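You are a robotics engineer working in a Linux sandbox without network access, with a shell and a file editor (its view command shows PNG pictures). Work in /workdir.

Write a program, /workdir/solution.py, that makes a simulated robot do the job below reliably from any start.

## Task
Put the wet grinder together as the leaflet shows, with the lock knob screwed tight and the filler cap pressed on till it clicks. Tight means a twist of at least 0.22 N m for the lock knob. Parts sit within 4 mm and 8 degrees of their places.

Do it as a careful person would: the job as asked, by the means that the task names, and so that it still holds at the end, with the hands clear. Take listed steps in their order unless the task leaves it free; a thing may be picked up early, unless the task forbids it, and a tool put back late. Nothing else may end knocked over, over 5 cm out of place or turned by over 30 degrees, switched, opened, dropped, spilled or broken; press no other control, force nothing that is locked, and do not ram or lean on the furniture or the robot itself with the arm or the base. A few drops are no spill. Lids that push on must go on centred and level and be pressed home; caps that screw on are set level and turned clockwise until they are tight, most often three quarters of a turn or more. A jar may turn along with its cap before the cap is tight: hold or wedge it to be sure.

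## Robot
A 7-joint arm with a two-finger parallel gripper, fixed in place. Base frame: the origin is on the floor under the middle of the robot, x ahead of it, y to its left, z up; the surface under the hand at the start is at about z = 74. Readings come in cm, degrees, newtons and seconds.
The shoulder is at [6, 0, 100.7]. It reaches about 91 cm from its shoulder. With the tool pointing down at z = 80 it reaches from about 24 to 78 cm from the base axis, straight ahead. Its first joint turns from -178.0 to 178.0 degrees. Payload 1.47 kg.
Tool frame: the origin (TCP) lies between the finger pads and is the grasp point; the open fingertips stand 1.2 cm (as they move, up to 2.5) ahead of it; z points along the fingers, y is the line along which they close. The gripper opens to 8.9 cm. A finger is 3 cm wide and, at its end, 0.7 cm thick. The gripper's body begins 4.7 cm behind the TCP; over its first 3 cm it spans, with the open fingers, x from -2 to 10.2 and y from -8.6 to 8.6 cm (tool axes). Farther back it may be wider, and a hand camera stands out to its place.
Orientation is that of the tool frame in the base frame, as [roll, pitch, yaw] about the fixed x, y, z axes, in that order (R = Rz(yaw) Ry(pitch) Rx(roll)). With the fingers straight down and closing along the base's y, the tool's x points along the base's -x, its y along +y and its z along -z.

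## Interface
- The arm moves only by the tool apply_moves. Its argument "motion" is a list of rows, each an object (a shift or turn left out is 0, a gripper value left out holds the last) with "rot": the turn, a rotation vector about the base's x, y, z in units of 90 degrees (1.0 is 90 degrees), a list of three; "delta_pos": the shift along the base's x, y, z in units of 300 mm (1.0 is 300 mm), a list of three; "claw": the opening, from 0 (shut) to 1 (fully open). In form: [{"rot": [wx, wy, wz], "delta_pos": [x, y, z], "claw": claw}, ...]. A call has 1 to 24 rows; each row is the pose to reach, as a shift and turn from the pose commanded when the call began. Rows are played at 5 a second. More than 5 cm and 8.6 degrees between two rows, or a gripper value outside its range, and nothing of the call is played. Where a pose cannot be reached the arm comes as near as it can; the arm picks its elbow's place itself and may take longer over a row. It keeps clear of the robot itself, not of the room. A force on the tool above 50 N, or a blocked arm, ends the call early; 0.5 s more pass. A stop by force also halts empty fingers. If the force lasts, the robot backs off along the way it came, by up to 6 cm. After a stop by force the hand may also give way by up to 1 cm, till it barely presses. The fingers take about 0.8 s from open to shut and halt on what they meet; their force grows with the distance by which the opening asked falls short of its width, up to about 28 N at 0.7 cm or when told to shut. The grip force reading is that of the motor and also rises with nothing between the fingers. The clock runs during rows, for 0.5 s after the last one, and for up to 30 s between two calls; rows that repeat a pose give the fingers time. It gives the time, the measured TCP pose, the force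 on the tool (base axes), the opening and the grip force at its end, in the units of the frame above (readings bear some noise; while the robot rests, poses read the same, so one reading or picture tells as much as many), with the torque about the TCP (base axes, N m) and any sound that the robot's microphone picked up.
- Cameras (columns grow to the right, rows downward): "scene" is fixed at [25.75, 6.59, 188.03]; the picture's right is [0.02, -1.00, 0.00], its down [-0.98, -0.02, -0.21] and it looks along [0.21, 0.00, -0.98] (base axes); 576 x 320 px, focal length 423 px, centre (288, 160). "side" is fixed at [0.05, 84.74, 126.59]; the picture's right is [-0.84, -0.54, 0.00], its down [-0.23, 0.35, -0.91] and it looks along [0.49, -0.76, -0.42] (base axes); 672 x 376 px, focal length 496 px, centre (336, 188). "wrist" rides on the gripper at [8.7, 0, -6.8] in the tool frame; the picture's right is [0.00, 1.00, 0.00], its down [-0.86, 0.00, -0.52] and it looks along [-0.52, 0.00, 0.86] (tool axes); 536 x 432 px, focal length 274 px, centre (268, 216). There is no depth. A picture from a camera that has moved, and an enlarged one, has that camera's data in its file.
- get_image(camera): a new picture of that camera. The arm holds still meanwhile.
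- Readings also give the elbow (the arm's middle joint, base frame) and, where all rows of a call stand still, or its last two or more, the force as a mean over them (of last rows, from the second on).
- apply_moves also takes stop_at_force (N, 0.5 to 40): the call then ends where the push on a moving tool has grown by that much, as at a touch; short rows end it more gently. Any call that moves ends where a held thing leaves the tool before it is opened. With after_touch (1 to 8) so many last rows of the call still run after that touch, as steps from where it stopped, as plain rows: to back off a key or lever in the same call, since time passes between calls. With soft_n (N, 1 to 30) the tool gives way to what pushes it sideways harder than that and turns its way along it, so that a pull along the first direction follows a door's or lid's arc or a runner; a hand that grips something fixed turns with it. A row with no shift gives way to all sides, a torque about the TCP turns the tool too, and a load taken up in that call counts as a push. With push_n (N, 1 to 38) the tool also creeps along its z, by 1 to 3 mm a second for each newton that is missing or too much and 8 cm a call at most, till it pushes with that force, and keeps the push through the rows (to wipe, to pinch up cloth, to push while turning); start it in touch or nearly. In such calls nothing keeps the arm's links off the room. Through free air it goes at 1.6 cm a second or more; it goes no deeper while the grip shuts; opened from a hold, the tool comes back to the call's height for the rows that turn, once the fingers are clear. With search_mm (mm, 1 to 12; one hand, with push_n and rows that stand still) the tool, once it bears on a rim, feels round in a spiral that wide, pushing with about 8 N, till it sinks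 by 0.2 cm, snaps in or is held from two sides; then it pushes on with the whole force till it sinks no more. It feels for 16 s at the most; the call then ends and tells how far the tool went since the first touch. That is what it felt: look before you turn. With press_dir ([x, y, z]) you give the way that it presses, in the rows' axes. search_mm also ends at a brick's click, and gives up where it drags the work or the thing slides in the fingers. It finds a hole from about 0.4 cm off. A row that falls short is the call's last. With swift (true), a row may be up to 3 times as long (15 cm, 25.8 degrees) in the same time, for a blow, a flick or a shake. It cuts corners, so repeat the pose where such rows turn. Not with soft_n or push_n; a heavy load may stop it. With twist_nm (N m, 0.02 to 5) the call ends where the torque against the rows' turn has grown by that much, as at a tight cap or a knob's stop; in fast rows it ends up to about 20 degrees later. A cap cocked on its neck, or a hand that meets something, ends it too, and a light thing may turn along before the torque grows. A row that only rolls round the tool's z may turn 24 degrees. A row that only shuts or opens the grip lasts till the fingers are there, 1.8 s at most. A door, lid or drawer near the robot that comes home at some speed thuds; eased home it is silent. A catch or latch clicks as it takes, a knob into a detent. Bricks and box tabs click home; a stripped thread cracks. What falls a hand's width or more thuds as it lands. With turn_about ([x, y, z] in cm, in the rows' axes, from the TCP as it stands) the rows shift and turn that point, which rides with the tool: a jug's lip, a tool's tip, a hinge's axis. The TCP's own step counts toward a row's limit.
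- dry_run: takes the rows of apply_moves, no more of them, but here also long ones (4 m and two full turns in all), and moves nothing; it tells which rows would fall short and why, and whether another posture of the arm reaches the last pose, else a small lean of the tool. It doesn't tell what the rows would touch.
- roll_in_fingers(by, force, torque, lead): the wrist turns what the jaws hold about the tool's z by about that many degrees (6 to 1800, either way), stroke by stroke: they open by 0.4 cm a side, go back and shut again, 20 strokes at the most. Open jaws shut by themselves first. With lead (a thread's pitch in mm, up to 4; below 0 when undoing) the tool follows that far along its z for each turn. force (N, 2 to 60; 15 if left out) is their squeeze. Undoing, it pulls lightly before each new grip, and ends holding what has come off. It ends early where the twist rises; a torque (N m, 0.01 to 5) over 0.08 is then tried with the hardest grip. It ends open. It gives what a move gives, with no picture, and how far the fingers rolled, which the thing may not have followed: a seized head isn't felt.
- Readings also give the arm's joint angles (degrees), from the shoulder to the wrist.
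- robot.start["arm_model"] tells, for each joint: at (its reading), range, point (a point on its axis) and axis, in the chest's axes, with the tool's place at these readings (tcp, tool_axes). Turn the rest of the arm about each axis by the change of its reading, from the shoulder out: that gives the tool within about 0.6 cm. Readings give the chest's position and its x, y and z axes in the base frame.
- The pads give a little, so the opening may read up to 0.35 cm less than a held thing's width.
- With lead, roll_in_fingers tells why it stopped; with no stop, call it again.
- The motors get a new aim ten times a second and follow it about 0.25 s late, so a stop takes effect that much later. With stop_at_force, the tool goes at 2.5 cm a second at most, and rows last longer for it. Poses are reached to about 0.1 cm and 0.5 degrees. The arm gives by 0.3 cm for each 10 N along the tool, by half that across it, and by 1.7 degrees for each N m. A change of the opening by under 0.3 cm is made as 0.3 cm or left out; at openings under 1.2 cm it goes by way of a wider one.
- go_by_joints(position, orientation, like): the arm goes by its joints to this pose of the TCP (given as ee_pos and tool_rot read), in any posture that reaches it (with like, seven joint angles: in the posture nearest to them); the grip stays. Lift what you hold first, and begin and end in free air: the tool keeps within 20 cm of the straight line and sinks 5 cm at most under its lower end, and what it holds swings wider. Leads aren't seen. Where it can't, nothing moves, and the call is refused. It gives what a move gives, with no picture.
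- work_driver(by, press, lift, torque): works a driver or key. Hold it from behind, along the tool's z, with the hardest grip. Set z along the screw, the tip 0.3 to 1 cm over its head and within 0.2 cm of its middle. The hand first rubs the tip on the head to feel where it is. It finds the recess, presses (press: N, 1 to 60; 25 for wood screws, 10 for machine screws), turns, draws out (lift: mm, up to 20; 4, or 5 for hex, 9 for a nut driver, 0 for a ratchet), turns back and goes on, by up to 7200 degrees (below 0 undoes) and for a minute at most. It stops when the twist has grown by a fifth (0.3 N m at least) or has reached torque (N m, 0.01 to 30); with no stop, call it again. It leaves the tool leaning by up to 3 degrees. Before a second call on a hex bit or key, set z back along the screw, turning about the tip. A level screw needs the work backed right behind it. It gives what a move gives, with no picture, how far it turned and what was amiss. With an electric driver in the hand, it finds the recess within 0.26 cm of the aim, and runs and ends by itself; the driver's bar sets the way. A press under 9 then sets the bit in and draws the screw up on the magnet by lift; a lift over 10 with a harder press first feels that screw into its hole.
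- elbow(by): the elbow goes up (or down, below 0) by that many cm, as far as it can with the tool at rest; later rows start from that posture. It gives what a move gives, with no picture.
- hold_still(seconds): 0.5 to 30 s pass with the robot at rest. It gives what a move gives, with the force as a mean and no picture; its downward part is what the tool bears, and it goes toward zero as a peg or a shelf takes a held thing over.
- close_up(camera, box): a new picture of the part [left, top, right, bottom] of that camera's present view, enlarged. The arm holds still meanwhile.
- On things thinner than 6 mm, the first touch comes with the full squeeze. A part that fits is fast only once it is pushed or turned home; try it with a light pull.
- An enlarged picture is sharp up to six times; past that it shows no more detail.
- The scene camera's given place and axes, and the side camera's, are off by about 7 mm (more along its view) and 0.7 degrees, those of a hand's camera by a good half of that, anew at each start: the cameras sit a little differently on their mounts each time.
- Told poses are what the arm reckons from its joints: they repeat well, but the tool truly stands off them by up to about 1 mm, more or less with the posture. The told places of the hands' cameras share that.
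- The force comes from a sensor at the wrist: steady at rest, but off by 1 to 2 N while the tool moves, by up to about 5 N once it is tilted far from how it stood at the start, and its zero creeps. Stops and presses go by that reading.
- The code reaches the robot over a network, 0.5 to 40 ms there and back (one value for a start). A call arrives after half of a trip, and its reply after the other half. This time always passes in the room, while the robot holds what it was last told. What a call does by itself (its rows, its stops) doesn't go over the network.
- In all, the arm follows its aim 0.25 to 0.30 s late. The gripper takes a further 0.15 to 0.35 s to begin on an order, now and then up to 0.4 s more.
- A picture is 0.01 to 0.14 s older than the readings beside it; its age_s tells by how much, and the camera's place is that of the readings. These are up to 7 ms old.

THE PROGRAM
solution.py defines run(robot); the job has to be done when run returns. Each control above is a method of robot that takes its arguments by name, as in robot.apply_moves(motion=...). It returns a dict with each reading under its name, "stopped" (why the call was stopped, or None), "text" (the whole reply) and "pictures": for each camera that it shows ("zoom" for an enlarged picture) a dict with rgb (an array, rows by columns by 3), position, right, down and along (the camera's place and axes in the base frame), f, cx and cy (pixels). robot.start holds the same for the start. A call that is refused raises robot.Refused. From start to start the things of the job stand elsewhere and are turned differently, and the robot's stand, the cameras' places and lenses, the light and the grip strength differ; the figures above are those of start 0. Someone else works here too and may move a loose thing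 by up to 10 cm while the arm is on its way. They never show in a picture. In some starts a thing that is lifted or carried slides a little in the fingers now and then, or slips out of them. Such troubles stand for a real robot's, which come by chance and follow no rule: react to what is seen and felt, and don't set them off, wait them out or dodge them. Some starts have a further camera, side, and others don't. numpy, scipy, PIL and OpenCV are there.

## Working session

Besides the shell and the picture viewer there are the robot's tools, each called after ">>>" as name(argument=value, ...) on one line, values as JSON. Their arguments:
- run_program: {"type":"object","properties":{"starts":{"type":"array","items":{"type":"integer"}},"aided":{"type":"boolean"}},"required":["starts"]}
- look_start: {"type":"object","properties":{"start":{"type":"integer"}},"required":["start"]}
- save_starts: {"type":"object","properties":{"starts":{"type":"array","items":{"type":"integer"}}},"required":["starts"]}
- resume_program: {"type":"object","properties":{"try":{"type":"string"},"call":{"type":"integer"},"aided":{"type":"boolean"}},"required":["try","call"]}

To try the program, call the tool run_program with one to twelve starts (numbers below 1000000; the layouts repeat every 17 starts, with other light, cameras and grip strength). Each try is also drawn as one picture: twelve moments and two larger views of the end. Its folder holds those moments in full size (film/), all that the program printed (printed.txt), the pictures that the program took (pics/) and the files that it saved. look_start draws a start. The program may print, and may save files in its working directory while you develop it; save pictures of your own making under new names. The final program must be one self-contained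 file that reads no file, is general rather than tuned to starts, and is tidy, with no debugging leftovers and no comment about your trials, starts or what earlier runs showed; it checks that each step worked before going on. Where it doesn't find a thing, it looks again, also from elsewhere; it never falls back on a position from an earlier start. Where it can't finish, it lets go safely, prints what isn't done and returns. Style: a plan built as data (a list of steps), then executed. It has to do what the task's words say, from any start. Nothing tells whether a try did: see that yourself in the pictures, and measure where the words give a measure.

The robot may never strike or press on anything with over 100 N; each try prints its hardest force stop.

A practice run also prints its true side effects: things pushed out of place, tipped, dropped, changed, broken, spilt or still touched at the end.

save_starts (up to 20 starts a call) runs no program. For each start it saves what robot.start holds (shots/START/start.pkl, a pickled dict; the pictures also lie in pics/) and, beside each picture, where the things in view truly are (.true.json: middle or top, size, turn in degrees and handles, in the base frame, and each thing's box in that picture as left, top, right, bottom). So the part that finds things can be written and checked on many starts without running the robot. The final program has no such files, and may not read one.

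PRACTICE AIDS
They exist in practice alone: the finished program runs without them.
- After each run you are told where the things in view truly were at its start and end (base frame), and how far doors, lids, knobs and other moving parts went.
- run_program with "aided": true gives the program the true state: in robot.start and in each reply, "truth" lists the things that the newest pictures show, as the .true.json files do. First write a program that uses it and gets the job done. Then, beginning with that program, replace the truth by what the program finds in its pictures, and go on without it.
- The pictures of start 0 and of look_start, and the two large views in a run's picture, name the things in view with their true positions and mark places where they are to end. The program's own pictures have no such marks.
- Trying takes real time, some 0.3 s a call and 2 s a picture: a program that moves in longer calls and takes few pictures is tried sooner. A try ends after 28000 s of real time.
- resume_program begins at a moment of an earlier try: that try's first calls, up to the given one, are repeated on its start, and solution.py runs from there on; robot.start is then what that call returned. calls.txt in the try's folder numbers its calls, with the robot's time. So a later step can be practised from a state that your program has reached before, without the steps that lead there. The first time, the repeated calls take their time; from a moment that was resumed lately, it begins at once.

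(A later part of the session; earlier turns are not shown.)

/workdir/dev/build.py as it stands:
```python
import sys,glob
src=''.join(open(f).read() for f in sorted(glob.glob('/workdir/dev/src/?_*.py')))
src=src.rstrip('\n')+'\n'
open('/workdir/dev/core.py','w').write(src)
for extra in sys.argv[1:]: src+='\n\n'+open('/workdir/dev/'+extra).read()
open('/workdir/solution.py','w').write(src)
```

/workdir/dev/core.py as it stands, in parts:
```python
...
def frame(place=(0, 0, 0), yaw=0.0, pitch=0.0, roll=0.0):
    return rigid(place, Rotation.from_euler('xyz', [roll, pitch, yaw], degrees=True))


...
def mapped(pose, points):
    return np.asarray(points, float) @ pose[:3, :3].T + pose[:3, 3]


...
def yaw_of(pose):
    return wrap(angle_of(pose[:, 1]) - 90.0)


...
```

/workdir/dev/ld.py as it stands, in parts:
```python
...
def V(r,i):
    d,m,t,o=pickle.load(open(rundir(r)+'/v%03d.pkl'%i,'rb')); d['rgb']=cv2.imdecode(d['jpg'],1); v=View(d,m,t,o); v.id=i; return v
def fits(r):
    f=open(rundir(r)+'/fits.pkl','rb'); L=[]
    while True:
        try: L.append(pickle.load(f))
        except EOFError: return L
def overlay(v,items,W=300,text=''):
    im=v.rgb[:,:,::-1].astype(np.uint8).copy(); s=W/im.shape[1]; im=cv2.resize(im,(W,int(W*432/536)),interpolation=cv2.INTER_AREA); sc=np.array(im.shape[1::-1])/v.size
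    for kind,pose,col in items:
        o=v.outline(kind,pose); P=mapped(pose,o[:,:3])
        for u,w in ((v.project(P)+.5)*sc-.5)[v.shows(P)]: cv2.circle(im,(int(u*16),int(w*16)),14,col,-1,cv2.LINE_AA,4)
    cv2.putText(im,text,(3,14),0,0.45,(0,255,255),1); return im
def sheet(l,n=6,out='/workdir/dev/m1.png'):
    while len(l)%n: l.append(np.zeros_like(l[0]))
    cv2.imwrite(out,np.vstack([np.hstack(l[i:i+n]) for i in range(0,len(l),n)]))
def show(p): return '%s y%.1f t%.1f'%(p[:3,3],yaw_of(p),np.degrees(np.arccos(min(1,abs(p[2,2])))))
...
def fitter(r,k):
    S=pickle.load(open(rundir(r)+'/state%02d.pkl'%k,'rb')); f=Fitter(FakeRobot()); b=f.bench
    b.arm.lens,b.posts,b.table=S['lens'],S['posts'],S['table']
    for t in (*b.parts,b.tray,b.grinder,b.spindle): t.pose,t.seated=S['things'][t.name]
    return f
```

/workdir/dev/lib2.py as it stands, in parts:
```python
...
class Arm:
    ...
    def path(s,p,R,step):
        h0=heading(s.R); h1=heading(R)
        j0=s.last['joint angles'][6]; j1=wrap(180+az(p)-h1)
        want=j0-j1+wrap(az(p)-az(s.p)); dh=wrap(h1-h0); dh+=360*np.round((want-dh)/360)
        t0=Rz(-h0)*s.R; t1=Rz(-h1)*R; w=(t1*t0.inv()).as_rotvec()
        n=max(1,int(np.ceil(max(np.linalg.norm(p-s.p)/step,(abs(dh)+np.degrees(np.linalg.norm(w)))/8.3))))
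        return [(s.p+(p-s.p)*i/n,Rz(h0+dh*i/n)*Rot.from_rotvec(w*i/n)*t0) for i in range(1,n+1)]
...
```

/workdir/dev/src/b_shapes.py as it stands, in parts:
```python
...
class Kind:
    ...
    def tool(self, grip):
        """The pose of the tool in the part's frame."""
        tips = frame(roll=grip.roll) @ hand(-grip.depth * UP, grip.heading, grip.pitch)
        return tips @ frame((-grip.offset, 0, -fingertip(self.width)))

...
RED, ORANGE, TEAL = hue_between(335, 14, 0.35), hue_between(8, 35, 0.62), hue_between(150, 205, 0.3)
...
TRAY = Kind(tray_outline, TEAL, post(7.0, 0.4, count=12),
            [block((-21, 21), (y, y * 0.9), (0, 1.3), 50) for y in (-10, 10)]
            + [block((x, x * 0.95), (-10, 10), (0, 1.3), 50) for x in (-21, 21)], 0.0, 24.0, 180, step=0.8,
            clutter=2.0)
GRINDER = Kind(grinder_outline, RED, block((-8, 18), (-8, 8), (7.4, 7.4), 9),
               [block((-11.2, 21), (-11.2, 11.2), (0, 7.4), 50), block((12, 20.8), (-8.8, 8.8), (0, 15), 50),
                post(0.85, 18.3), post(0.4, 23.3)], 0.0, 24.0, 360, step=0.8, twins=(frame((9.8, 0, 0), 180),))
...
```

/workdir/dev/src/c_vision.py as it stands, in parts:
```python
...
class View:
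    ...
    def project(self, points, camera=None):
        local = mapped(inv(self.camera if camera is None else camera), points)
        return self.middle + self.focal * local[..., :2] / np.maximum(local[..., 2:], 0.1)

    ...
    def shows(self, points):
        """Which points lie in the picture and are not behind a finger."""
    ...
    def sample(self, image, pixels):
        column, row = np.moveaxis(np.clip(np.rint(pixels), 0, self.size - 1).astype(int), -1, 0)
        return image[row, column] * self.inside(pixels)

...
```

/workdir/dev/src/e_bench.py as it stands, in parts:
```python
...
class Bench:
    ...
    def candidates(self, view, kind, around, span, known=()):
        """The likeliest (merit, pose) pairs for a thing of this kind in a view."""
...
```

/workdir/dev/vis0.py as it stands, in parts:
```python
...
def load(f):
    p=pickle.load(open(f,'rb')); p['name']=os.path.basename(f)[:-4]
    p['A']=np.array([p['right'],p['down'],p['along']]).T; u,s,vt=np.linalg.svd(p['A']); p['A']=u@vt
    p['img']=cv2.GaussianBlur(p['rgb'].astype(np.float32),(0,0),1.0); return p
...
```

```bash
cd /workdir/dev; cat > t23.py <<'EOF'
from ld import *
import collections
tot=collections.defaultdict(list)
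for run in sys.argv[1:]:
  for d in sorted(glob.glob('/workdir/runs/%03d_*'%int(run))):
    s=int(d.split('start')[1]); r='%s:%d'%(run,s)
    if not os.path.exists(d+'/state00.pkl'): continue
    b=fitter(r,0).bench; F=fits(r)
    true={TRAY:b.tray.pose,GRINDER:b.grinder.pose}
    if r=='51:54': true[TRAY]=frame((44.9,32.2,74),45)
    b.spindle.pose=None
    for K in (TRAY,GRINDER):
      name='TRAY' if K is TRAY else 'GRINDER'
      ids=sorted({x[1][0] for x in F if x[0]==name}|{1})
      for i in ids:
        v=V(r,i); t=true[K]
        if not v.shows(t[None,:3,3])[0]: continue
        C=b.candidates(v,K,t[:3,3],45)
        ok=lambda p: norm((p-t)[:2,3])<(2.5 if i==1 else 1.2) and abs((yaw_of(p)-yaw_of(t)+K.period/2)%K.period-K.period/2)<5
        tot[name,'scene' if v.tool is None else 'last' if i==ids[-1] else 'wide'].append((round(float(max([m for m,p in C if ok(p)] or [0])),2),round(float(max([m for m,p in C if not ok(p)] or [0])),2),r+'/%d'%i))
for n,L in tot.items(): print(n,len(L),'med %.2f'%np.median([x[0] for x in L]),'low',sorted(L)[:5],'false',sorted(x[1] for x in L)[-4:])
EOF
time python t23.py 50 51
```

```text
('TRAY', 'scene') 23 med 0.53 low [(0.0, 0.43, '51:69/1'), (0.0, 0.62, '51:56/1'), (0.35, 0.18, '50:40/1'), (0.36, 0.16, '50:63/1'), (0.39, 0.17, '50:58/1')] false [0.28, 0.3, 0.43, 0.62]
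('TRAY', 'wide') 23 med 0.39 low [(0.0, 0.24, '51:68/2'), (0.0, 0.3, '51:67/2'), (0.0, 0.32, '51:72/2'), (0.0, 0.34, '51:66/2'), (0.0, 0.35, '50:40/2')] false [0.37, 0.37, 0.39, 0.65]
('TRAY', 'last') 23 med 0.62 low [(0.0, 0.66, '50:54/6'), (0.41, 0.19, '50:63/3'), (0.49, 0.26, '51:69/3'), (0.51, 0.17, '51:70/4'), (0.52, 0.11, '50:57/3')] false [0.26, 0.26, 0.29, 0.66]
('GRINDER', 'scene') 24 med 0.30 low [(0.0, 0.0, '50:54/1'), (0.0, 0.0, '50:59/1'), (0.0, 0.0, '50:62/1'), (0.0, 0.0, '51:54/1'), (0.0, 0.04, '51:73/1')] false [0.2, 0.2, 0.23, 0.44]
('GRINDER', 'wide') 32 med 0.36 low [(0.0, 0.04, '51:70/2'), (0.0, 0.07, '50:54/2'), (0.0, 0.07, '50:54/4'), (0.0, 0.09, '51:54/5'), (0.0, 0.17, '50:62/2')] false [0.19, 0.2, 0.22, 0.25]
('GRINDER', 'last') 23 med 0.33 low [(0.0, 0.22, '51:69/4'), (0.15, 0.11, '50:54/7'), (0.23, 0.11, '50:61/4'), (0.26, 0.14, '50:55/4'), (0.27, 0.18, '50:62/7')] false [0.18, 0.18, 0.21, 0.22]
real	2m2.780s
user	2m0.017s
sys	0m1.143s
```

```bash
cd /workdir/dev; cat > t24.py <<'EOF'
from ld import *
l=[]
for a in sys.argv[2:]:
    r,i=a.rsplit('/',1); b=fitter(r,0).bench; K=getattr(core,sys.argv[1]); t=(b.tray if K is TRAY else b.grinder).pose; b.spindle.pose=None
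    v=V(r,int(i)); C=sorted(b.candidates(v,K,t[:3,3],45),key=lambda c:-c[0]); print(a,show(t),[(round(m,2),show(p)) for m,p in C[:2]])
    l.append(overlay(v,[(K,t,(0,255,0)),(K,C[0][1],(255,0,255))],600,a))
sheet(l,2)
EOF
python t24.py GRINDER 51:69/4 50:54/7; cp m1.png m2.png; python t24.py TRAY 51:56/1 51:68/2; python -c "
import cv2,numpy as np
cv2.imwrite('m1.png',np.vstack([cv2.imread('m2.png'),cv2.imread('m1.png')]))"
```

```text
51:69/4 [40.13 17.47 74.01] y4.5 t0.0 [(np.float64(0.22), '[40.35 15.99 74.01] y4.2 t0.0'), (np.float64(0.17), '[44.92 17.37 74.01] y4.4 t0.0')]
50:54/7 [22.06 45.28 73.96] y44.1 t0.0 [(np.float64(0.15), '[22.82 44.63 73.96] y43.3 t0.0'), (np.float64(0.11), '[30.27 51.46 73.96] y-134.8 t0.0')]
51:56/1 [59.86 17.72 74.  ] y44.7 t0.0 [(np.float64(0.62), '[62.77 17.6  74.  ] y44.9 t0.0'), (np.float64(0.24), '[72.78 27.47 74.  ] y44.8 t0.0')]
51:68/2 [ 50.55 -14.84  74.  ] y-1.2 t0.0 [(np.float64(0.24), '[ 54.46 -14.27  74.  ] y-1.0 t0.0'), (np.float64(0.12), '[ 69.89 -15.23  74.  ] y174.4 t0.0')]
```

View /workdir/dev/m1.png

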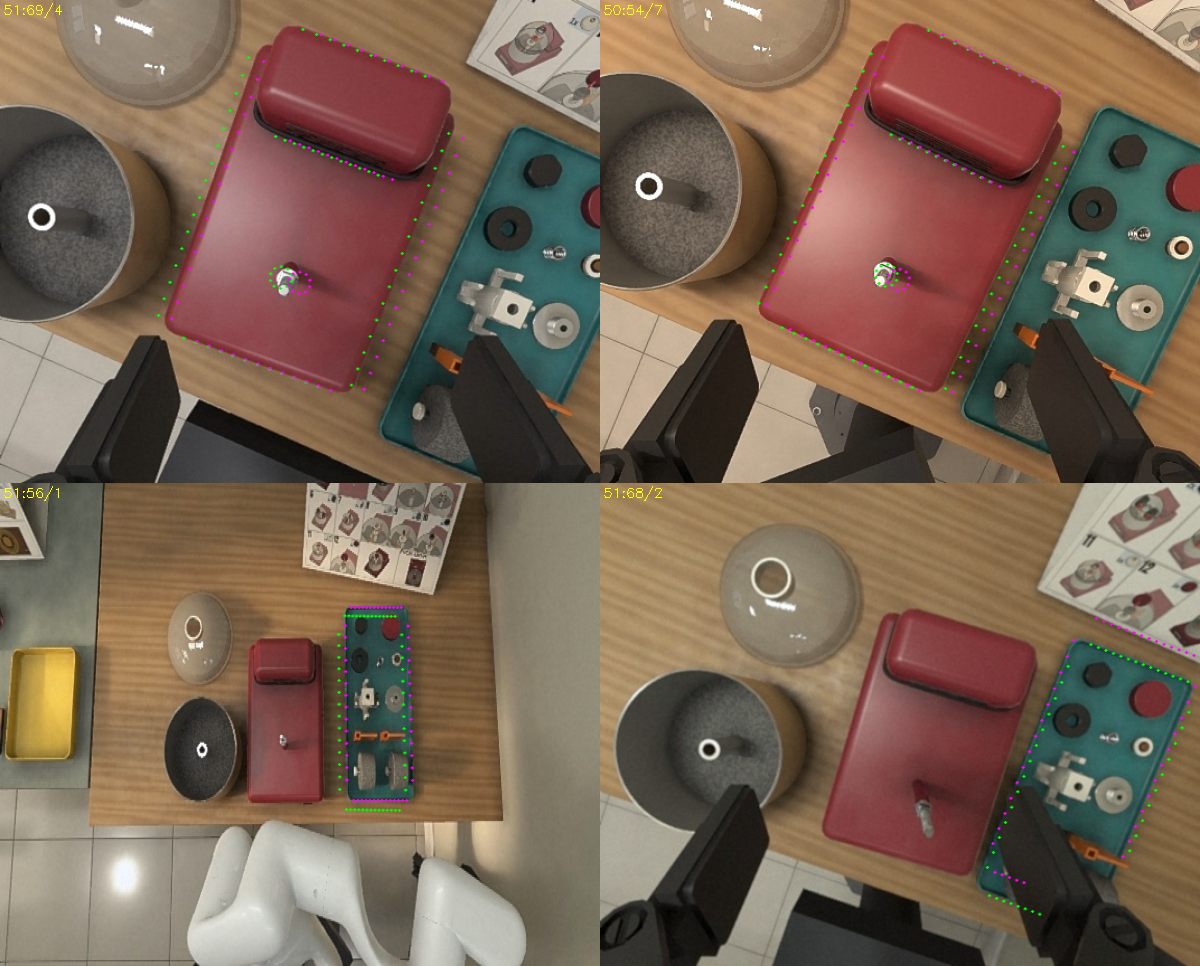

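```bash
cd /workdir/dev; python - <<'EOF'
import json,glob
for f in sorted(glob.glob('/workdir/shots/*/pics/*scene*.true.json'))[:17]:
    d=json.load(open(f)); d=d['things'] if isinstance(d,dict) and 'things' in d else d
    for t in d:
        if 'wet' in t.get('name',''): print(f.split('/')[3],t.get('size'),end='; ')
EOF
echo; cat > t25.py <<'EOF'
from ld import *
import dataclasses
for run in sys.argv[1:]:
  for d in sorted(glob.glob('/workdir/runs/%03d_*'%int(run))):
    s=int(d.split('start')[1]); r='%s:%d'%(run,s)
    if not os.path.exists(d+'/state00.pkl'): continue
    b=fitter(r,0).bench; F=fits(r); t=b.grinder.pose
    i=max(x[1][0] for x in F if x[0]=='GRINDER'); v=V(r,i); v.camera=v.tool@b.arm.lens
    eye=mapped(inv(t),v.camera[:3,3]); out=[]
    # redness profile across the long sides, short sides
    hsv=cv2.cvtColor(v.smooth/255,cv2.COLOR_RGB2HSV); red=RED(hsv[...,0],hsv[...,1],0).astype(float)
    for sgn in (1,-1):
        ys=np.arange(8,14,0.05); P=np.array([[(x,sgn*y,6.7) for x in np.arange(-7,9,1.)] for y in ys])
        pr=v.sample(red,v.project(mapped(t,P))).mean(1); out.append(8+pr.sum()*0.05)
    xs=np.arange(8,14,0.05); P=np.array([[(-x,y,6.7) for y in np.arange(-7,8,1.)] for x in xs]); out.append(8+v.sample(red,v.project(mapped(t,P))).mean(1).sum()*0.05)
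    xs=np.arange(17,24,0.05); P=np.array([[(x,y,13) for y in np.arange(-5,6,1.)] for x in xs]); out.append(17+v.sample(red,v.project(mapped(t,P))).mean(1).sum()*0.05)
    print(r,eye.round(1),np.round(out,2))
EOF
python t25.py 51
```

```text
0 [22.4, 33.1, 23.3]; 1 [22.4, 33.1, 23.3]; 10 [22.4, 33.1, 23.3]; 11 [22.4, 33.1, 23.3]; 12 [22.4, 33.1, 23.3]; 13 [22.4, 33.1, 23.3]; 14 [22.4, 33.1, 23.3]; 15 [22.4, 33.1, 23.3]; 16 [22.4, 33.1, 23.3]; 2 [22.4, 33.1, 23.3]; 3 [22.4, 33.1, 23.3]; 4 [22.4, 33.1, 23.3]; 5 [22.4, 33.1, 23.3]; 6 [22.4, 33.1, 23.3]; 7 [22.4, 33.1, 23.3]; 8 [22.4, 33.1, 23.3]; 9 [22.4, 33.1, 23.3]; 
51:54 [ 3.   7.9 45.2] [11.18 10.73 10.92 20.36]
51:56 [ 2.9 -0.1 45. ] [10.04 10.97 10.91 20.35]
51:64 [ 2.9  0.3 44.8] [ 9.45 10.85 10.91 20.4 ]
51:65 [ 3.   0.3 45.3] [10.45 10.97 10.93 20.37]
51:66 [ 2.9 -0.3 44.9] [ 9.41 10.97 11.11 20.23]
51:67 [ 3.1 -0.4 44.8] [ 9.5  10.98 10.85 20.44]
51:68 [ 3.   0.1 45.1] [ 9.35 10.96 10.85 20.42]
51:69 [ 3.1  0.1 45.2] [ 9.55 10.98 11.   20.4 ]
51:70 [ 3.4  0.2 44.5] [ 9.53 10.99 11.04 20.39]
51:71 [ 3.4  0.1 44.9] [ 9.68 11.1  10.91 20.36]
51:72 [ 3.  -1.3 45.2] [ 9.39 10.93 10.97 20.38]
51:73 [ 3.2  9.3 45.1] [10.82  9.81 10.96 20.4 ]
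```

```bash
cd /workdir/dev; cat > t26.py <<'EOF'
from ld import *
l=[]
for r in sys.argv[1:]:
    b=fitter(r,0).bench; F=fits(r); t=b.grinder.pose
    i=max(x[1][0] for x in F if x[0]=='GRINDER'); v=V(r,i); v.camera=v.tool@b.arm.lens
    xs,ys=np.meshgrid(np.arange(24,-14,-0.07),np.arange(14,-14,-0.07),indexing='ij')
    px=v.project(mapped(t,np.stack([xs,ys,0*xs+6.7],-1))).astype(np.float32)
    im=cv2.remap(v.rgb,px,None,cv2.INTER_LINEAR)[:,:,::-1].astype(np.uint8).copy()
    for y in (-11.03,0,11.03): im[::6,int((14-y)/0.07)]=(0,255,0)
    l.append(im)
sheet(l,len(l))
EOF
python t26.py 51:69 51:54 51:73
```

```text
(no output)
```

View /workdir/dev/m1.png

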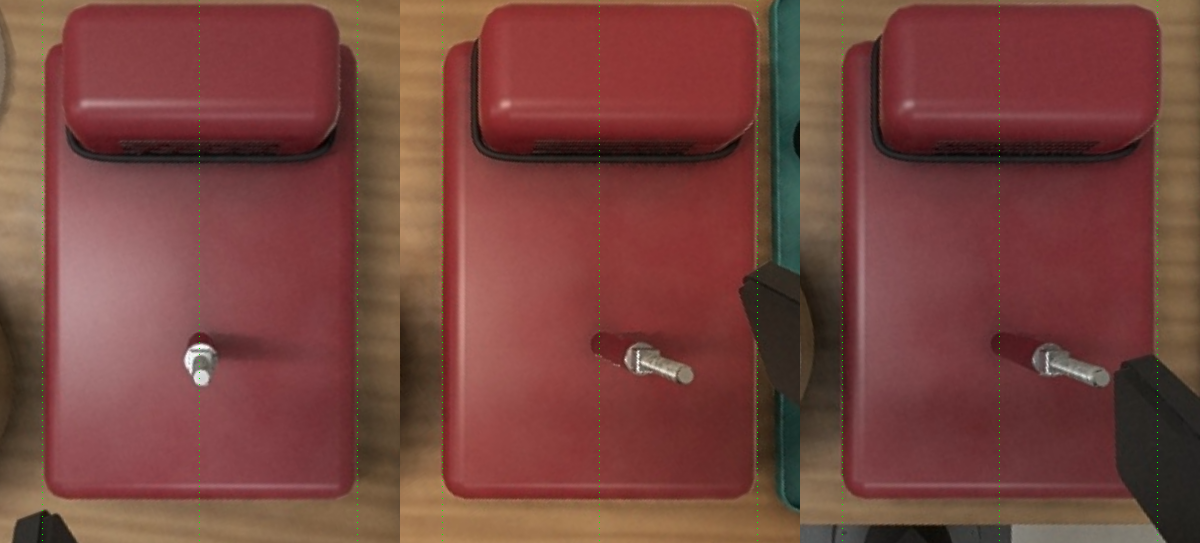

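```bash
cd /workdir/dev; python build.py dbg.py; cp -r src src_052
```

```text
(no output)
```

>>> run_program(starts=[54,74,75,76,77,78,79,80,81,82,83,84])

```text
start 54: the program ran to its end; ended at 910 s after 515 calls; force stops 0; side effects: none; picture: runs/052_start54/film.png
truly, at the start (base frame, cm): wet grinder middle [25.7, 48.7, 85.6], turned -46.0 degrees; drive ring middle [47.4, 42.4, 75.0], turned -45.0 degrees; grinder drum middle [2.5, 61.4, 79.4], turned -41.0 degrees; nylon washer middle [55.5, 34.3, 75.4], turned -45.0 degrees; roller holder middle [42.1, 35.0, 77.3], turned -45.0 degrees; roller stone middle [30.7, 25.2, 78.2], turned -45.0 degrees; batter wiper middle [35.9, 29.9, 77.7], turned -135.0 degrees; roller stone middle [37.2, 18.6, 78.2], turned -45.0 degrees; batter wiper middle [41.5, 24.2, 77.7], turned -135.0 degrees; pressure plate middle [48.9, 28.8, 75.2], turned -45.0 degrees; steel spring middle [51.5, 37.6, 75.3], turned -45.0 degrees; drum lid middle [18.7, 80.3, 77.9], turned -42.0 degrees; lock knob middle [53.0, 47.4, 75.5], turned -45.0 degrees; filler cap middle [59.5, 40.4, 75.1], turned -45.0 degrees; teal tray middle [44.9, 32.2, 76.7], turned -45.0 degrees
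truly, at the end (base frame, cm): wet grinder middle [25.7, 48.7, 85.6], turned -46.0 degrees; drive ring middle [22.1, 45.2, 82.1], turned 58.0 degrees; grinder drum middle [22.2, 45.3, 88.1], turned -77.0 degrees; nylon washer middle [22.1, 45.3, 91.3], turned 32.0 degrees; roller holder middle [22.1, 45.3, 89.4], turned -48.0 degrees; roller stone middle [25.7, 41.6, 88.3], turned -45.0 degrees; batter wiper middle [26.5, 49.3, 88.1], turned -48.0 degrees; roller stone middle [18.6, 48.9, 88.3], turned 135.0 degrees; batter wiper middle [17.7, 41.2, 88.1], turned 132.0 degrees; pressure plate middle [22.1, 45.3, 93.2], turned -4.0 degrees; steel spring middle [22.1, 45.3, 94.9], turned -22.0 degrees; drum lid middle [22.1, 45.3, 96.6], turned -57.0 degrees; lock knob middle [22.1, 45.3, 97.0], turned -132.0 degrees; filler cap middle [22.1, 45.3, 100.1], turned 53.0 degrees
place drum: it slipped out of the fingers
place pressure plate: it slipped out of the fingers

start 74: the program ran to its end; ended at 895 s after 518 calls; force stops 0; side effects: none; picture: runs/052_start74/film.png
truly, at the start (base frame, cm): wet grinder middle [37.0, 33.5, 85.6], turned -40.0 degrees; drive ring middle [62.4, 27.0, 75.0], turned -45.0 degrees; grinder drum middle [13.5, 49.5, 79.4], turned -49.0 degrees; nylon washer middle [70.6, 19.0, 75.4], turned -45.0 degrees; roller holder middle [57.2, 19.6, 77.3], turned -45.0 degrees; roller stone middle [45.9, 9.7, 78.2], turned -45.0 degrees; batter wiper middle [51.0, 14.4, 77.7], turned -135.0 degrees; roller stone middle [52.5, 3.1, 78.2], turned -45.0 degrees; batter wiper middle [56.7, 8.8, 77.7], turned -135.0 degrees; pressure plate middle [64.1, 13.5, 75.2], turned -45.0 degrees; steel spring middle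 [66.6, 22.3, 75.3], turned -45.0 degrees; drum lid middle [32.6, 69.3, 77.9], turned -43.0 degrees; lock knob middle [68.0, 32.0, 75.5], turned -45.0 degrees; filler cap middle [74.6, 25.1, 75.1], turned -45.0 degrees; teal tray middle [60.0, 16.8, 76.7], turned -45.0 degrees
truly, at the end (base frame, cm): wet grinder middle [37.0, 33.5, 85.6], turned -40.0 degrees; drive ring middle [33.8, 29.8, 82.1], turned 5.0 degrees; grinder drum middle [33.9, 29.7, 88.1], turned -100.0 degrees; nylon washer middle [33.9, 29.7, 91.3], turned -26.0 degrees; roller holder middle [33.9, 29.7, 89.4], turned -40.0 degrees; roller stone middle [29.8, 33.0, 88.3], turned 142.0 degrees; batter wiper middle [37.8, 34.3, 88.1], turned -40.0 degrees; roller stone middle [37.8, 26.6, 88.3], turned -38.0 degrees; batter wiper middle [30.0, 25.1, 88.1], turned 140.0 degrees; pressure plate middle [33.8, 29.7, 93.2], turned -14.0 degrees; steel spring middle [33.8, 29.6, 94.9], turned -24.0 degrees; drum lid middle [34.0, 29.8, 96.6], turned -70.0 degrees; lock knob middle [33.8, 29.7, 97.0], turned -59.0 degrees; filler cap middle [34.0, 29.8, 100.1], turned -36.0 degrees

start 75: the program ran to its end; ended at 868 s after 492 calls; force stops 0; side effects: none; picture: runs/052_start75/film.png
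truly, at the start (base frame, cm): wet grinder middle [52.1, 11.5, 85.6], turned -87.0 degrees; drive ring middle [64.0, -9.8, 75.0], turned -91.0 degrees; grinder drum middle [45.3, 40.7, 79.4], turned -89.0 degrees; nylon washer middle [63.7, -21.3, 75.4], turned -91.0 degrees; roller holder middle [54.9, -11.1, 77.3], turned -91.0 degrees; roller stone middle [40.0, -9.7, 78.2], turned -91.0 degrees; batter wiper middle [47.0, -10.2, 77.7], turned 179.0 degrees; roller stone middle [39.8, -19.0, 78.2], turned -91.0 degrees; batter wiper middle [46.8, -18.2, 77.7], turned 179.0 degrees; pressure plate middle [55.3, -20.3, 75.2], turned -91.0 degrees; steel spring middle [63.3, -16.1, 75.3], turned -91.0 degrees; drum lid middle [70.3, 41.2, 77.9], turned -76.0 degrees; lock knob middle [71.5, -10.5, 75.5], turned -91.0 degrees; filler cap middle [71.0, -20.0, 75.1], turned -91.0 degrees
truly, at the end (base frame, cm): wet grinder middle [52.1, 11.5, 85.6], turned -87.0 degrees; drive ring middle [47.1, 11.3, 82.1], turned 25.0 degrees; grinder drum middle [47.2, 11.2, 88.1], turned -130.0 degrees; roller holder middle [47.1, 11.2, 89.4], turned -89.0 degrees; roller stone middle [47.4, 6.2, 88.3], turned -86.0 degrees; batter wiper middle [53.1, 11.3, 88.1], turned -89.0 degrees; roller stone middle [46.9, 16.3, 88.3], turned 94.0 degrees; batter wiper middle [41.2, 11.1, 88.1], turned 91.0 degrees; pressure plate middle [47.1, 11.2, 93.2], turned -55.0 degrees; steel spring middle [47.0, 11.2, 94.9], turned -54.0 degrees; drum lid middle [47.1, 11.3, 96.6], turned -91.0 degrees; filler cap middle [47.1, 11.3, 100.1], turned -54.0 degrees

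start 76: the program ran to its end; ended at 926 s after 515 calls; force stops 0; side effects: none; picture: runs/052_start76/film.png
truly, at the start (base frame, cm): wet grinder middle [32.6, 41.1, 85.6], turned -41.0 degrees; drive ring middle [56.0, 35.6, 75.0], turned -48.0 degrees; grinder drum middle [9.0, 54.2, 79.4], turned -38.0 degrees; nylon washer middle [63.6, 27.0, 75.4], turned -48.0 degrees; roller holder middle [50.3, 28.5, 77.3], turned -48.0 degrees; roller stone middle [38.3, 19.3, 78.2], turned -48.0 degrees; batter wiper middle [43.8, 23.7, 77.7], turned -138.0 degrees; roller stone middle [44.5, 12.4, 78.2], turned -48.0 degrees; batter wiper middle [49.1, 17.7, 77.7], turned -138.0 degrees; pressure plate middle [56.8, 21.9, 75.2], turned -48.0 degrees; steel spring middle [59.8, 30.5, 75.3], turned -48.0 degrees; drum lid middle [25.0, 75.0, 77.9], turned -51.0 degrees; lock knob middle [61.9, 40.2, 75.5], turned -48.0 degrees; filler cap middle [68.0, 32.9, 75.1], turned -48.0 degrees; teal tray middle [52.9, 25.5, 76.7], turned -48.0 degrees
truly, at the end (base frame, cm): wet grinder middle [32.6, 41.1, 85.6], turned -41.0 degrees; drive ring middle [29.3, 37.5, 82.1], turned 78.0 degrees; grinder drum middle [29.4, 37.5, 88.1], turned -48.0 degrees; roller holder middle [29.4, 37.4, 89.4], turned -44.0 degrees; roller stone middle [25.6, 40.8, 88.3], turned 139.0 degrees; batter wiper middle [33.5, 41.8, 88.1], turned -44.0 degrees; roller stone middle [33.2, 34.0, 88.3], turned -41.0 degrees; batter wiper middle [25.3, 33.1, 88.1], turned 136.0 degrees; pressure plate middle [29.4, 37.4, 93.2], turned -10.0 degrees; drum lid middle [29.4, 37.4, 96.6], turned -69.0 degrees; lock knob middle [29.4, 37.4, 97.0], turned -126.0 degrees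; filler cap middle [29.4, 37.4, 100.1], turned 15.0 degrees
place lock knob: it is not where it was

start 77: the program ran to its end; ended at 881 s after 497 calls; force stops 0; side effects: none; picture: runs/052_start77/film.png
truly, at the start (base frame, cm): wet grinder middle [53.2, 6.3, 85.6], turned -89.0 degrees; drive ring middle [63.5, -14.0, 75.0], turned -91.0 degrees; grinder drum middle [44.5, 32.0, 79.4], turned -91.0 degrees; nylon washer middle [63.4, -25.5, 75.4], turned -91.0 degrees; roller holder middle [54.5, -15.3, 77.3], turned -91.0 degrees; roller stone middle [39.5, -14.0, 78.2], turned -91.0 degrees; batter wiper middle [46.5, -14.5, 77.7], turned 179.0 degrees; roller stone middle [39.4, -23.3, 78.2], turned -91.0 degrees; batter wiper middle [46.4, -22.5, 77.7], turned 179.0 degrees; pressure plate middle [54.9, -24.5, 75.2], turned -91.0 degrees; steel spring middle [62.9, -20.2, 75.3], turned -91.0 degrees; drum lid middle [69.0, 31.6, 77.9], turned -82.0 degrees; lock knob middle [71.0, -14.6, 75.5], turned -91.0 degrees; filler cap middle [70.6, -24.0, 75.1], turned -91.0 degrees; teal tray middle [54.4, -19.3, 76.7], turned -91.0 degrees
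truly, at the end (base frame, cm): wet grinder middle [53.2, 6.3, 85.6], turned -89.0 degrees; drive ring middle [48.3, 6.1, 82.1], turned 24.0 degrees; grinder drum middle [48.3, 6.1, 88.1], turned -138.0 degrees; nylon washer middle [48.3, 6.2, 91.3], turned -64.0 degrees; roller holder middle [48.3, 6.1, 89.4], turned -91.0 degrees; roller stone middle [48.3, 1.1, 88.3], turned -89.0 degrees; batter wiper middle [54.2, 6.0, 88.1], turned -91.0 degrees; roller stone middle [48.2, 11.2, 88.3], turned 92.0 degrees; batter wiper middle [42.3, 6.3, 88.1], turned 89.0 degrees; pressure plate middle [48.3, 6.2, 93.2], turned -64.0 degrees; steel spring middle [48.3, 6.2, 94.9], turned -64.0 degrees; drum lid middle [48.4, 6.2, 96.6], turned -99.0 degrees; lock knob middle [48.3, 6.2, 97.0], turned -123.0 degrees; filler cap middle [48.4, 6.2, 100.1], turned -101.0 degrees

start 78: the program ran to its end; ended at 839 s after 488 calls; force stops 0; side effects: none; picture: runs/052_start78/film.png
truly, at the start (base frame, cm): wet grinder middle [39.2, -29.9, 85.6], turned -135.0 degrees; drive ring middle [31.8, -50.9, 75.0], turned -135.0 degrees; grinder drum middle [51.5, -5.4, 79.4], turned -132.0 degrees; nylon washer middle [23.7, -59.0, 75.4], turned -135.0 degrees; roller holder middle [24.4, -45.6, 77.3], turned -135.0 degrees; roller stone middle [14.6, -34.2, 78.2], turned -135.0 degrees; batter wiper middle [19.3, -39.4, 77.7], turned 135.0 degrees; roller stone middle [8.0, -40.8, 78.2], turned -135.0 degrees; batter wiper middle [13.6, -45.1, 77.7], turned 135.0 degrees; pressure plate middle [18.2, -52.5, 75.2], turned -135.0 degrees; steel spring middle [27.0, -55.0, 75.3], turned -135.0 degrees; drum lid middle [70.4, -22.4, 77.9], turned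 -144.0 degrees; lock knob middle [36.8, -56.6, 75.5], turned -135.0 degrees; filler cap middle [29.8, -63.1, 75.1], turned -135.0 degrees; teal tray middle [21.6, -48.4, 76.7], turned -135.0 degrees
truly, at the end (base frame, cm): wet grinder middle [39.2, -29.9, 85.6], turned -135.0 degrees; drive ring middle [35.8, -26.4, 82.1], turned -25.0 degrees; grinder drum middle [35.7, -26.4, 88.1], turned -166.0 degrees; nylon washer middle [35.7, -26.4, 91.3], turned -129.0 degrees; roller holder middle [35.7, -26.4, 89.4], turned -138.0 degrees; roller stone middle [32.1, -29.9, 88.3], turned -135.0 degrees; batter wiper middle [39.7, -30.9, 88.1], turned -138.0 degrees; roller stone middle [39.4, -22.9, 88.3], turned 45.0 degrees; batter wiper middle [31.7, -21.9, 88.1], turned 42.0 degrees; pressure plate middle [35.7, -26.4, 93.2], turned -101.0 degrees; steel spring middle [35.6, -26.4, 94.9], turned -113.0 degrees; drum lid middle [35.8, -26.4, 96.6], turned -165.0 degrees; lock knob middle [35.7, -26.4, 97.0], turned -169.0 degrees; filler cap middle [35.8, -26.4, 100.1], turned -96.0 degrees

start 79: the program ran to its end; ended at 924 s after 530 calls; force stops 0; side effects: none; picture: runs/052_start79/film.png
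truly, at the start (base frame, cm): wet grinder middle [48.4, -29.7, 85.6], turned -134.0 degrees; drive ring middle [37.8, -51.6, 75.0], turned -136.0 degrees; grinder drum middle [58.0, -4.9, 79.4], turned -135.0 degrees; nylon washer middle [29.5, -59.6, 75.4], turned -136.0 degrees; roller holder middle [30.5, -46.2, 77.3], turned -136.0 degrees; roller stone middle [20.9, -34.6, 78.2], turned -136.0 degrees; batter wiper middle [25.5, -39.9, 77.7], turned 134.0 degrees; roller stone middle [14.2, -41.1, 78.2], turned -136.0 degrees; batter wiper middle [19.7, -45.5, 77.7], turned 134.0 degrees; pressure plate middle [24.2, -52.9, 75.2], turned -136.0 degrees; steel spring middle [32.9, -55.7, 75.3], turned -136.0 degrees; drum lid middle [78.9, -21.3, 77.9], turned -125.0 degrees; lock knob middle [42.7, -57.4, 75.5], turned -136.0 degrees; filler cap middle [35.6, -63.8, 75.1], turned -136.0 degrees; teal tray middle [27.6, -49.0, 76.7], turned -136.0 degrees
truly, at the end (base frame, cm): wet grinder middle [48.4, -29.7, 85.6], turned -134.0 degrees; drive ring middle [44.9, -26.3, 82.1], turned -13.0 degrees; grinder drum middle [45.0, -26.3, 88.1], turned -162.0 degrees; roller holder middle [44.9, -26.3, 89.4], turned -135.0 degrees; roller stone middle [41.4, -29.9, 88.3], turned -134.0 degrees; batter wiper middle [49.2, -30.5, 88.1], turned -135.0 degrees; roller stone middle [48.4, -22.6, 88.3], turned 47.0 degrees; batter wiper middle [40.7, -22.0, 88.1], turned 45.0 degrees; pressure plate middle [44.9, -26.3, 93.2], turned -103.0 degrees; drum lid middle [45.0, -26.3, 96.6], turned -139.0 degrees; lock knob middle [44.9, -26.3, 97.0], turned -158.0 degrees; filler cap middle [45.0, -26.3, 100.1], turned -84.0 degrees
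place roller holder: it slipped out of the fingers

start 80: the program ran to its end; ended at 829 s after 484 calls; force stops 0; side effects: none; picture: runs/052_start80/film.png
truly, at the start (base frame, cm): wet grinder middle [51.2, 10.8, 85.6], turned -86.0 degrees; drive ring middle [59.9, -9.1, 75.0], turned -88.0 degrees; grinder drum middle [40.2, 39.6, 79.4], turned -87.0 degrees; nylon washer middle [60.2, -20.6, 75.4], turned -88.0 degrees; roller holder middle [50.9, -10.9, 77.3], turned -88.0 degrees; roller stone middle [35.9, -10.2, 78.2], turned -88.0 degrees; batter wiper middle [42.9, -10.3, 77.7], turned -178.0 degrees; roller stone middle [36.1, -19.5, 78.2], turned -88.0 degrees; batter wiper middle [43.1, -18.3, 77.7], turned -178.0 degrees; pressure plate middle [51.7, -20.1, 75.2], turned -88.0 degrees; steel spring middle [59.5, -15.4, 75.3], turned -88.0 degrees; drum lid middle [64.4, 40.3, 77.9], turned -87.0 degrees; lock knob middle [67.4, -9.4, 75.5], turned -88.0 degrees; filler cap middle [67.3, -18.9, 75.1], turned -88.0 degrees
truly, at the end (base frame, cm): wet grinder middle [51.2, 10.8, 85.6], turned -86.0 degrees; drive ring middle [46.4, 10.5, 82.1], turned 11.0 degrees; grinder drum middle [46.4, 10.4, 88.1], turned -129.0 degrees; roller holder middle [46.3, 10.5, 89.4], turned -89.0 degrees; roller stone middle [46.6, 5.4, 88.3], turned -86.0 degrees; batter wiper middle [52.3, 10.7, 88.1], turned -89.0 degrees; roller stone middle [46.0, 15.6, 88.3], turned 94.0 degrees; batter wiper middle [40.3, 10.3, 88.1], turned 91.0 degrees; pressure plate middle [46.3, 10.4, 93.2], turned -56.0 degrees; steel spring middle [46.3, 10.5, 94.9], turned -56.0 degrees; drum lid middle [46.4, 10.5, 96.6], turned -107.0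 degrees; lock knob middle [46.3, 10.5, 97.0], turned -112.0 degrees; filler cap middle [46.4, 10.5, 100.1], turned -61.0 degrees

start 81: the program ran to its end; ended at 981 s after 566 calls; force stops 0; side effects: none; picture: runs/052_start81/film.png
truly, at the start (base frame, cm): wet grinder middle [60.4, 2.2, 85.6], turned -87.0 degrees; drive ring middle [68.5, -19.1, 75.0], turned -92.0 degrees; grinder drum middle [49.9, 28.8, 79.4], turned -83.0 degrees; nylon washer middle [68.0, -30.6, 75.4], turned -92.0 degrees; roller holder middle [59.5, -20.3, 77.3], turned -92.0 degrees; roller stone middle [44.5, -18.5, 78.2], turned -92.0 degrees; batter wiper middle [51.5, -19.2, 77.7], turned 178.0 degrees; roller stone middle [44.1, -27.8, 78.2], turned -92.0 degrees; batter wiper middle [51.2, -27.2, 77.7], turned 178.0 degrees; pressure plate middle [59.6, -29.5, 75.2], turned -92.0 degrees; steel spring middle [67.8, -25.4, 75.3], turned -92.0 degrees; drum lid middle [74.6, 28.1, 77.9], turned -92.0 degrees; lock knob middle [76.0, -19.9, 75.5], turned -92.0 degrees; filler cap middle [75.3, -29.4, 75.1], turned -92.0 degrees
truly, at the end (base frame, cm): wet grinder middle [60.4, 2.2, 85.6], turned -87.0 degrees; drive ring middle [55.5, 2.0, 82.1], turned 135.0 degrees; grinder drum middle [55.5, 1.9, 88.1], turned -106.0 degrees; nylon washer middle [55.4, 1.9, 91.3], turned -78.0 degrees; roller holder middle [55.5, 2.0, 89.4], turned -90.0 degrees; roller stone middle [55.3, 7.0, 88.3], turned 93.0 degrees; batter wiper middle [61.5, 2.0, 88.1], turned -90.0 degrees; roller stone middle [55.6, -3.1, 88.3], turned -87.0 degrees; batter wiper middle [49.5, 2.0, 88.1], turned 90.0 degrees; pressure plate middle [55.5, 2.0, 93.2],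 turned -70.0 degrees; steel spring middle [55.4, 2.0, 94.9], turned -69.0 degrees; drum lid middle [55.5, 1.9, 96.6], turned -111.0 degrees; lock knob middle [55.4, 2.0, 97.0], turned -108.0 degrees; filler cap middle [55.5, 1.9, 100.1], turned -12.0 degrees
place drive ring: it slipped out of the fingers
place drum: it is not where it was
place nylon washer: it slipped out of the fingers
place pressure plate: it slipped out of the fingers
place pressure plate: it slipped out of the fingers

start 82: the program ran to its end; ended at 888 s after 507 calls; force stops 0; side effects: none; picture: runs/052_start82/film.png
truly, at the start (base frame, cm): wet grinder middle [29.4, 45.5, 85.6], turned -43.0 degrees; drive ring middle [51.2, 37.9, 75.0], turned -44.0 degrees; grinder drum middle [6.1, 57.0, 79.4], turned -41.0 degrees; nylon washer middle [59.5, 30.0, 75.4], turned -44.0 degrees; roller holder middle [46.1, 30.4, 77.3], turned -44.0 degrees; roller stone middle [34.9, 20.3, 78.2], turned -44.0 degrees; batter wiper middle [40.0, 25.2, 77.7], turned -134.0 degrees; roller stone middle [41.6, 13.9, 78.2], turned -44.0 degrees; batter wiper middle [45.7, 19.6, 77.7], turned -134.0 degrees; pressure plate middle [53.0, 24.4, 75.2], turned -44.0 degrees; steel spring middle [55.4, 33.2, 75.3], turned -44.0 degrees; drum lid middle [21.4, 78.1, 77.9], turned -45.0 degrees; lock knob middle [56.7, 43.0, 75.5], turned -44.0 degrees; filler cap middle [63.4, 36.2, 75.1], turned -44.0 degrees; teal tray middle [48.9, 27.6, 76.7], turned -44.0 degrees
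truly, at the end (base frame, cm): wet grinder middle [29.4, 45.5, 85.6], turned -43.0 degrees; drive ring middle [26.0, 41.9, 82.1], turned 62.0 degrees; grinder drum middle [26.0, 41.8, 88.1], turned -68.0 degrees; roller holder middle [26.0, 41.8, 89.4], turned -45.0 degrees; roller stone middle [29.7, 38.3, 88.3], turned -43.0 degrees; batter wiper middle [30.2, 46.1, 88.1], turned -45.0 degrees; roller stone middle [22.2, 45.3, 88.3], turned 137.0 degrees; batter wiper middle [21.8, 37.5, 88.1], turned 135.0 degrees; pressure plate middle [26.0, 41.8, 93.2], turned -12.0 degrees; steel spring middle [26.0, 41.8, 94.9], turned -17.0 degrees; drum lid middle [26.0, 42.0, 96.6], turned -58.0 degrees; lock knob middle [26.0, 41.8, 97.0], turned -68.0 degrees; filler cap middle [26.0, 42.0, 100.1], turned -15.0 degrees

start 83: the program ran to its end; ended at 879 s after 502 calls; force stops 0; side effects: none; picture: runs/052_start83/film.png
truly, at the start (base frame, cm): wet grinder middle [50.0, 8.4, 85.6], turned -92.0 degrees; drive ring middle [59.5, -13.8, 75.0], turned -89.0 degrees; grinder drum middle [39.5, 33.7, 79.4], turned -92.0 degrees; nylon washer middle [59.7, -25.3, 75.4], turned -89.0 degrees; roller holder middle [50.5, -15.4, 77.3], turned -89.0 degrees; roller stone middle [35.5, -14.5, 78.2], turned -89.0 degrees; batter wiper middle [42.5, -14.8, 77.7], turned -179.0 degrees; roller stone middle [35.7, -23.8, 78.2], turned -89.0 degrees; batter wiper middle [42.6, -22.8, 77.7], turned -179.0 degrees; pressure plate middle [51.2, -24.6, 75.2], turned -89.0 degrees; steel spring middle [59.1, -20.1, 75.3], turned -89.0 degrees; drum lid middle [65.9, 35.1, 77.9], turned -76.0 degrees; lock knob middle [67.0, -14.2, 75.5], turned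 -89.0 degrees; filler cap middle [66.9, -23.7, 75.1], turned -89.0 degrees; teal tray middle [50.6, -19.4, 76.7], turned -89.0 degrees
truly, at the end (base frame, cm): wet grinder middle [50.0, 8.4, 85.6], turned -92.0 degrees; grinder drum middle [45.1, 8.5, 88.1], turned -134.0 degrees; roller holder middle [45.1, 8.5, 89.4], turned -94.0 degrees; roller stone middle [44.9, 3.4, 88.3], turned -91.0 degrees; batter wiper middle [51.1, 8.1, 88.1], turned -94.0 degrees; roller stone middle [45.3, 13.6, 88.3], turned 89.0 degrees; batter wiper middle [39.1, 8.9, 88.1], turned 86.0 degrees; pressure plate middle [45.1, 8.5, 93.2], turned -53.0 degrees; steel spring middle [45.0, 8.5, 94.9], turned -63.0 degrees; drum lid middle [45.2, 8.5, 96.6], turned -95.0 degrees; filler cap middle [45.2, 8.5, 100.1], turned -79.0 degrees

start 84: the program ran to its end; ended at 935 s after 540 calls; force stops 0; side effects: none; picture: runs/052_start84/film.png
truly, at the start (base frame, cm): wet grinder middle [42.3, 36.4, 85.6], turned -48.0 degrees; drive ring middle [61.5, 28.3, 75.0], turned -45.0 degrees; grinder drum middle [17.4, 45.6, 79.4], turned -44.0 degrees; nylon washer middle [69.7, 20.2, 75.4], turned -45.0 degrees; roller holder middle [56.2, 20.9, 77.3], turned -45.0 degrees; roller stone middle [44.8, 11.0, 78.2], turned -45.0 degrees; batter wiper middle [50.0, 15.8, 77.7], turned -135.0 degrees; roller stone middle [51.4, 4.5, 78.2], turned -45.0 degrees; batter wiper middle [55.7, 10.1, 77.7], turned -135.0 degrees; pressure plate middle [63.1, 14.7, 75.2], turned -45.0 degrees; steel spring middle [65.6, 23.5, 75.3], turned -45.0 degrees; drum lid middle [33.1, 69.0, 77.9], turned -23.0 degrees; lock knob middle [67.2, 33.2, 75.5], turned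 -45.0 degrees; filler cap middle [73.7, 26.3, 75.1], turned -45.0 degrees
truly, at the end (base frame, cm): wet grinder middle [42.3, 36.4, 85.6], turned -48.0 degrees; grinder drum middle [38.7, 33.1, 88.1], turned -72.0 degrees; nylon washer middle [38.7, 33.1, 91.3], turned -35.0 degrees; roller holder middle [38.6, 33.1, 89.4], turned -53.0 degrees; roller stone middle [41.9, 29.1, 88.3], turned -48.0 degrees; batter wiper middle [43.4, 36.7, 88.1], turned -53.0 degrees; roller stone middle [35.3, 37.1, 88.3], turned 132.0 degrees; batter wiper middle [33.9, 29.4, 88.1], turned 127.0 degrees; pressure plate middle [38.7, 33.0, 93.2], turned -26.0 degrees; drum lid middle [38.7, 33.2, 96.6], turned -41.0 degrees; filler cap middle [38.7, 33.2, 100.1], turned -57.0 degrees
place pressure plate: the fingers did not close on it
```

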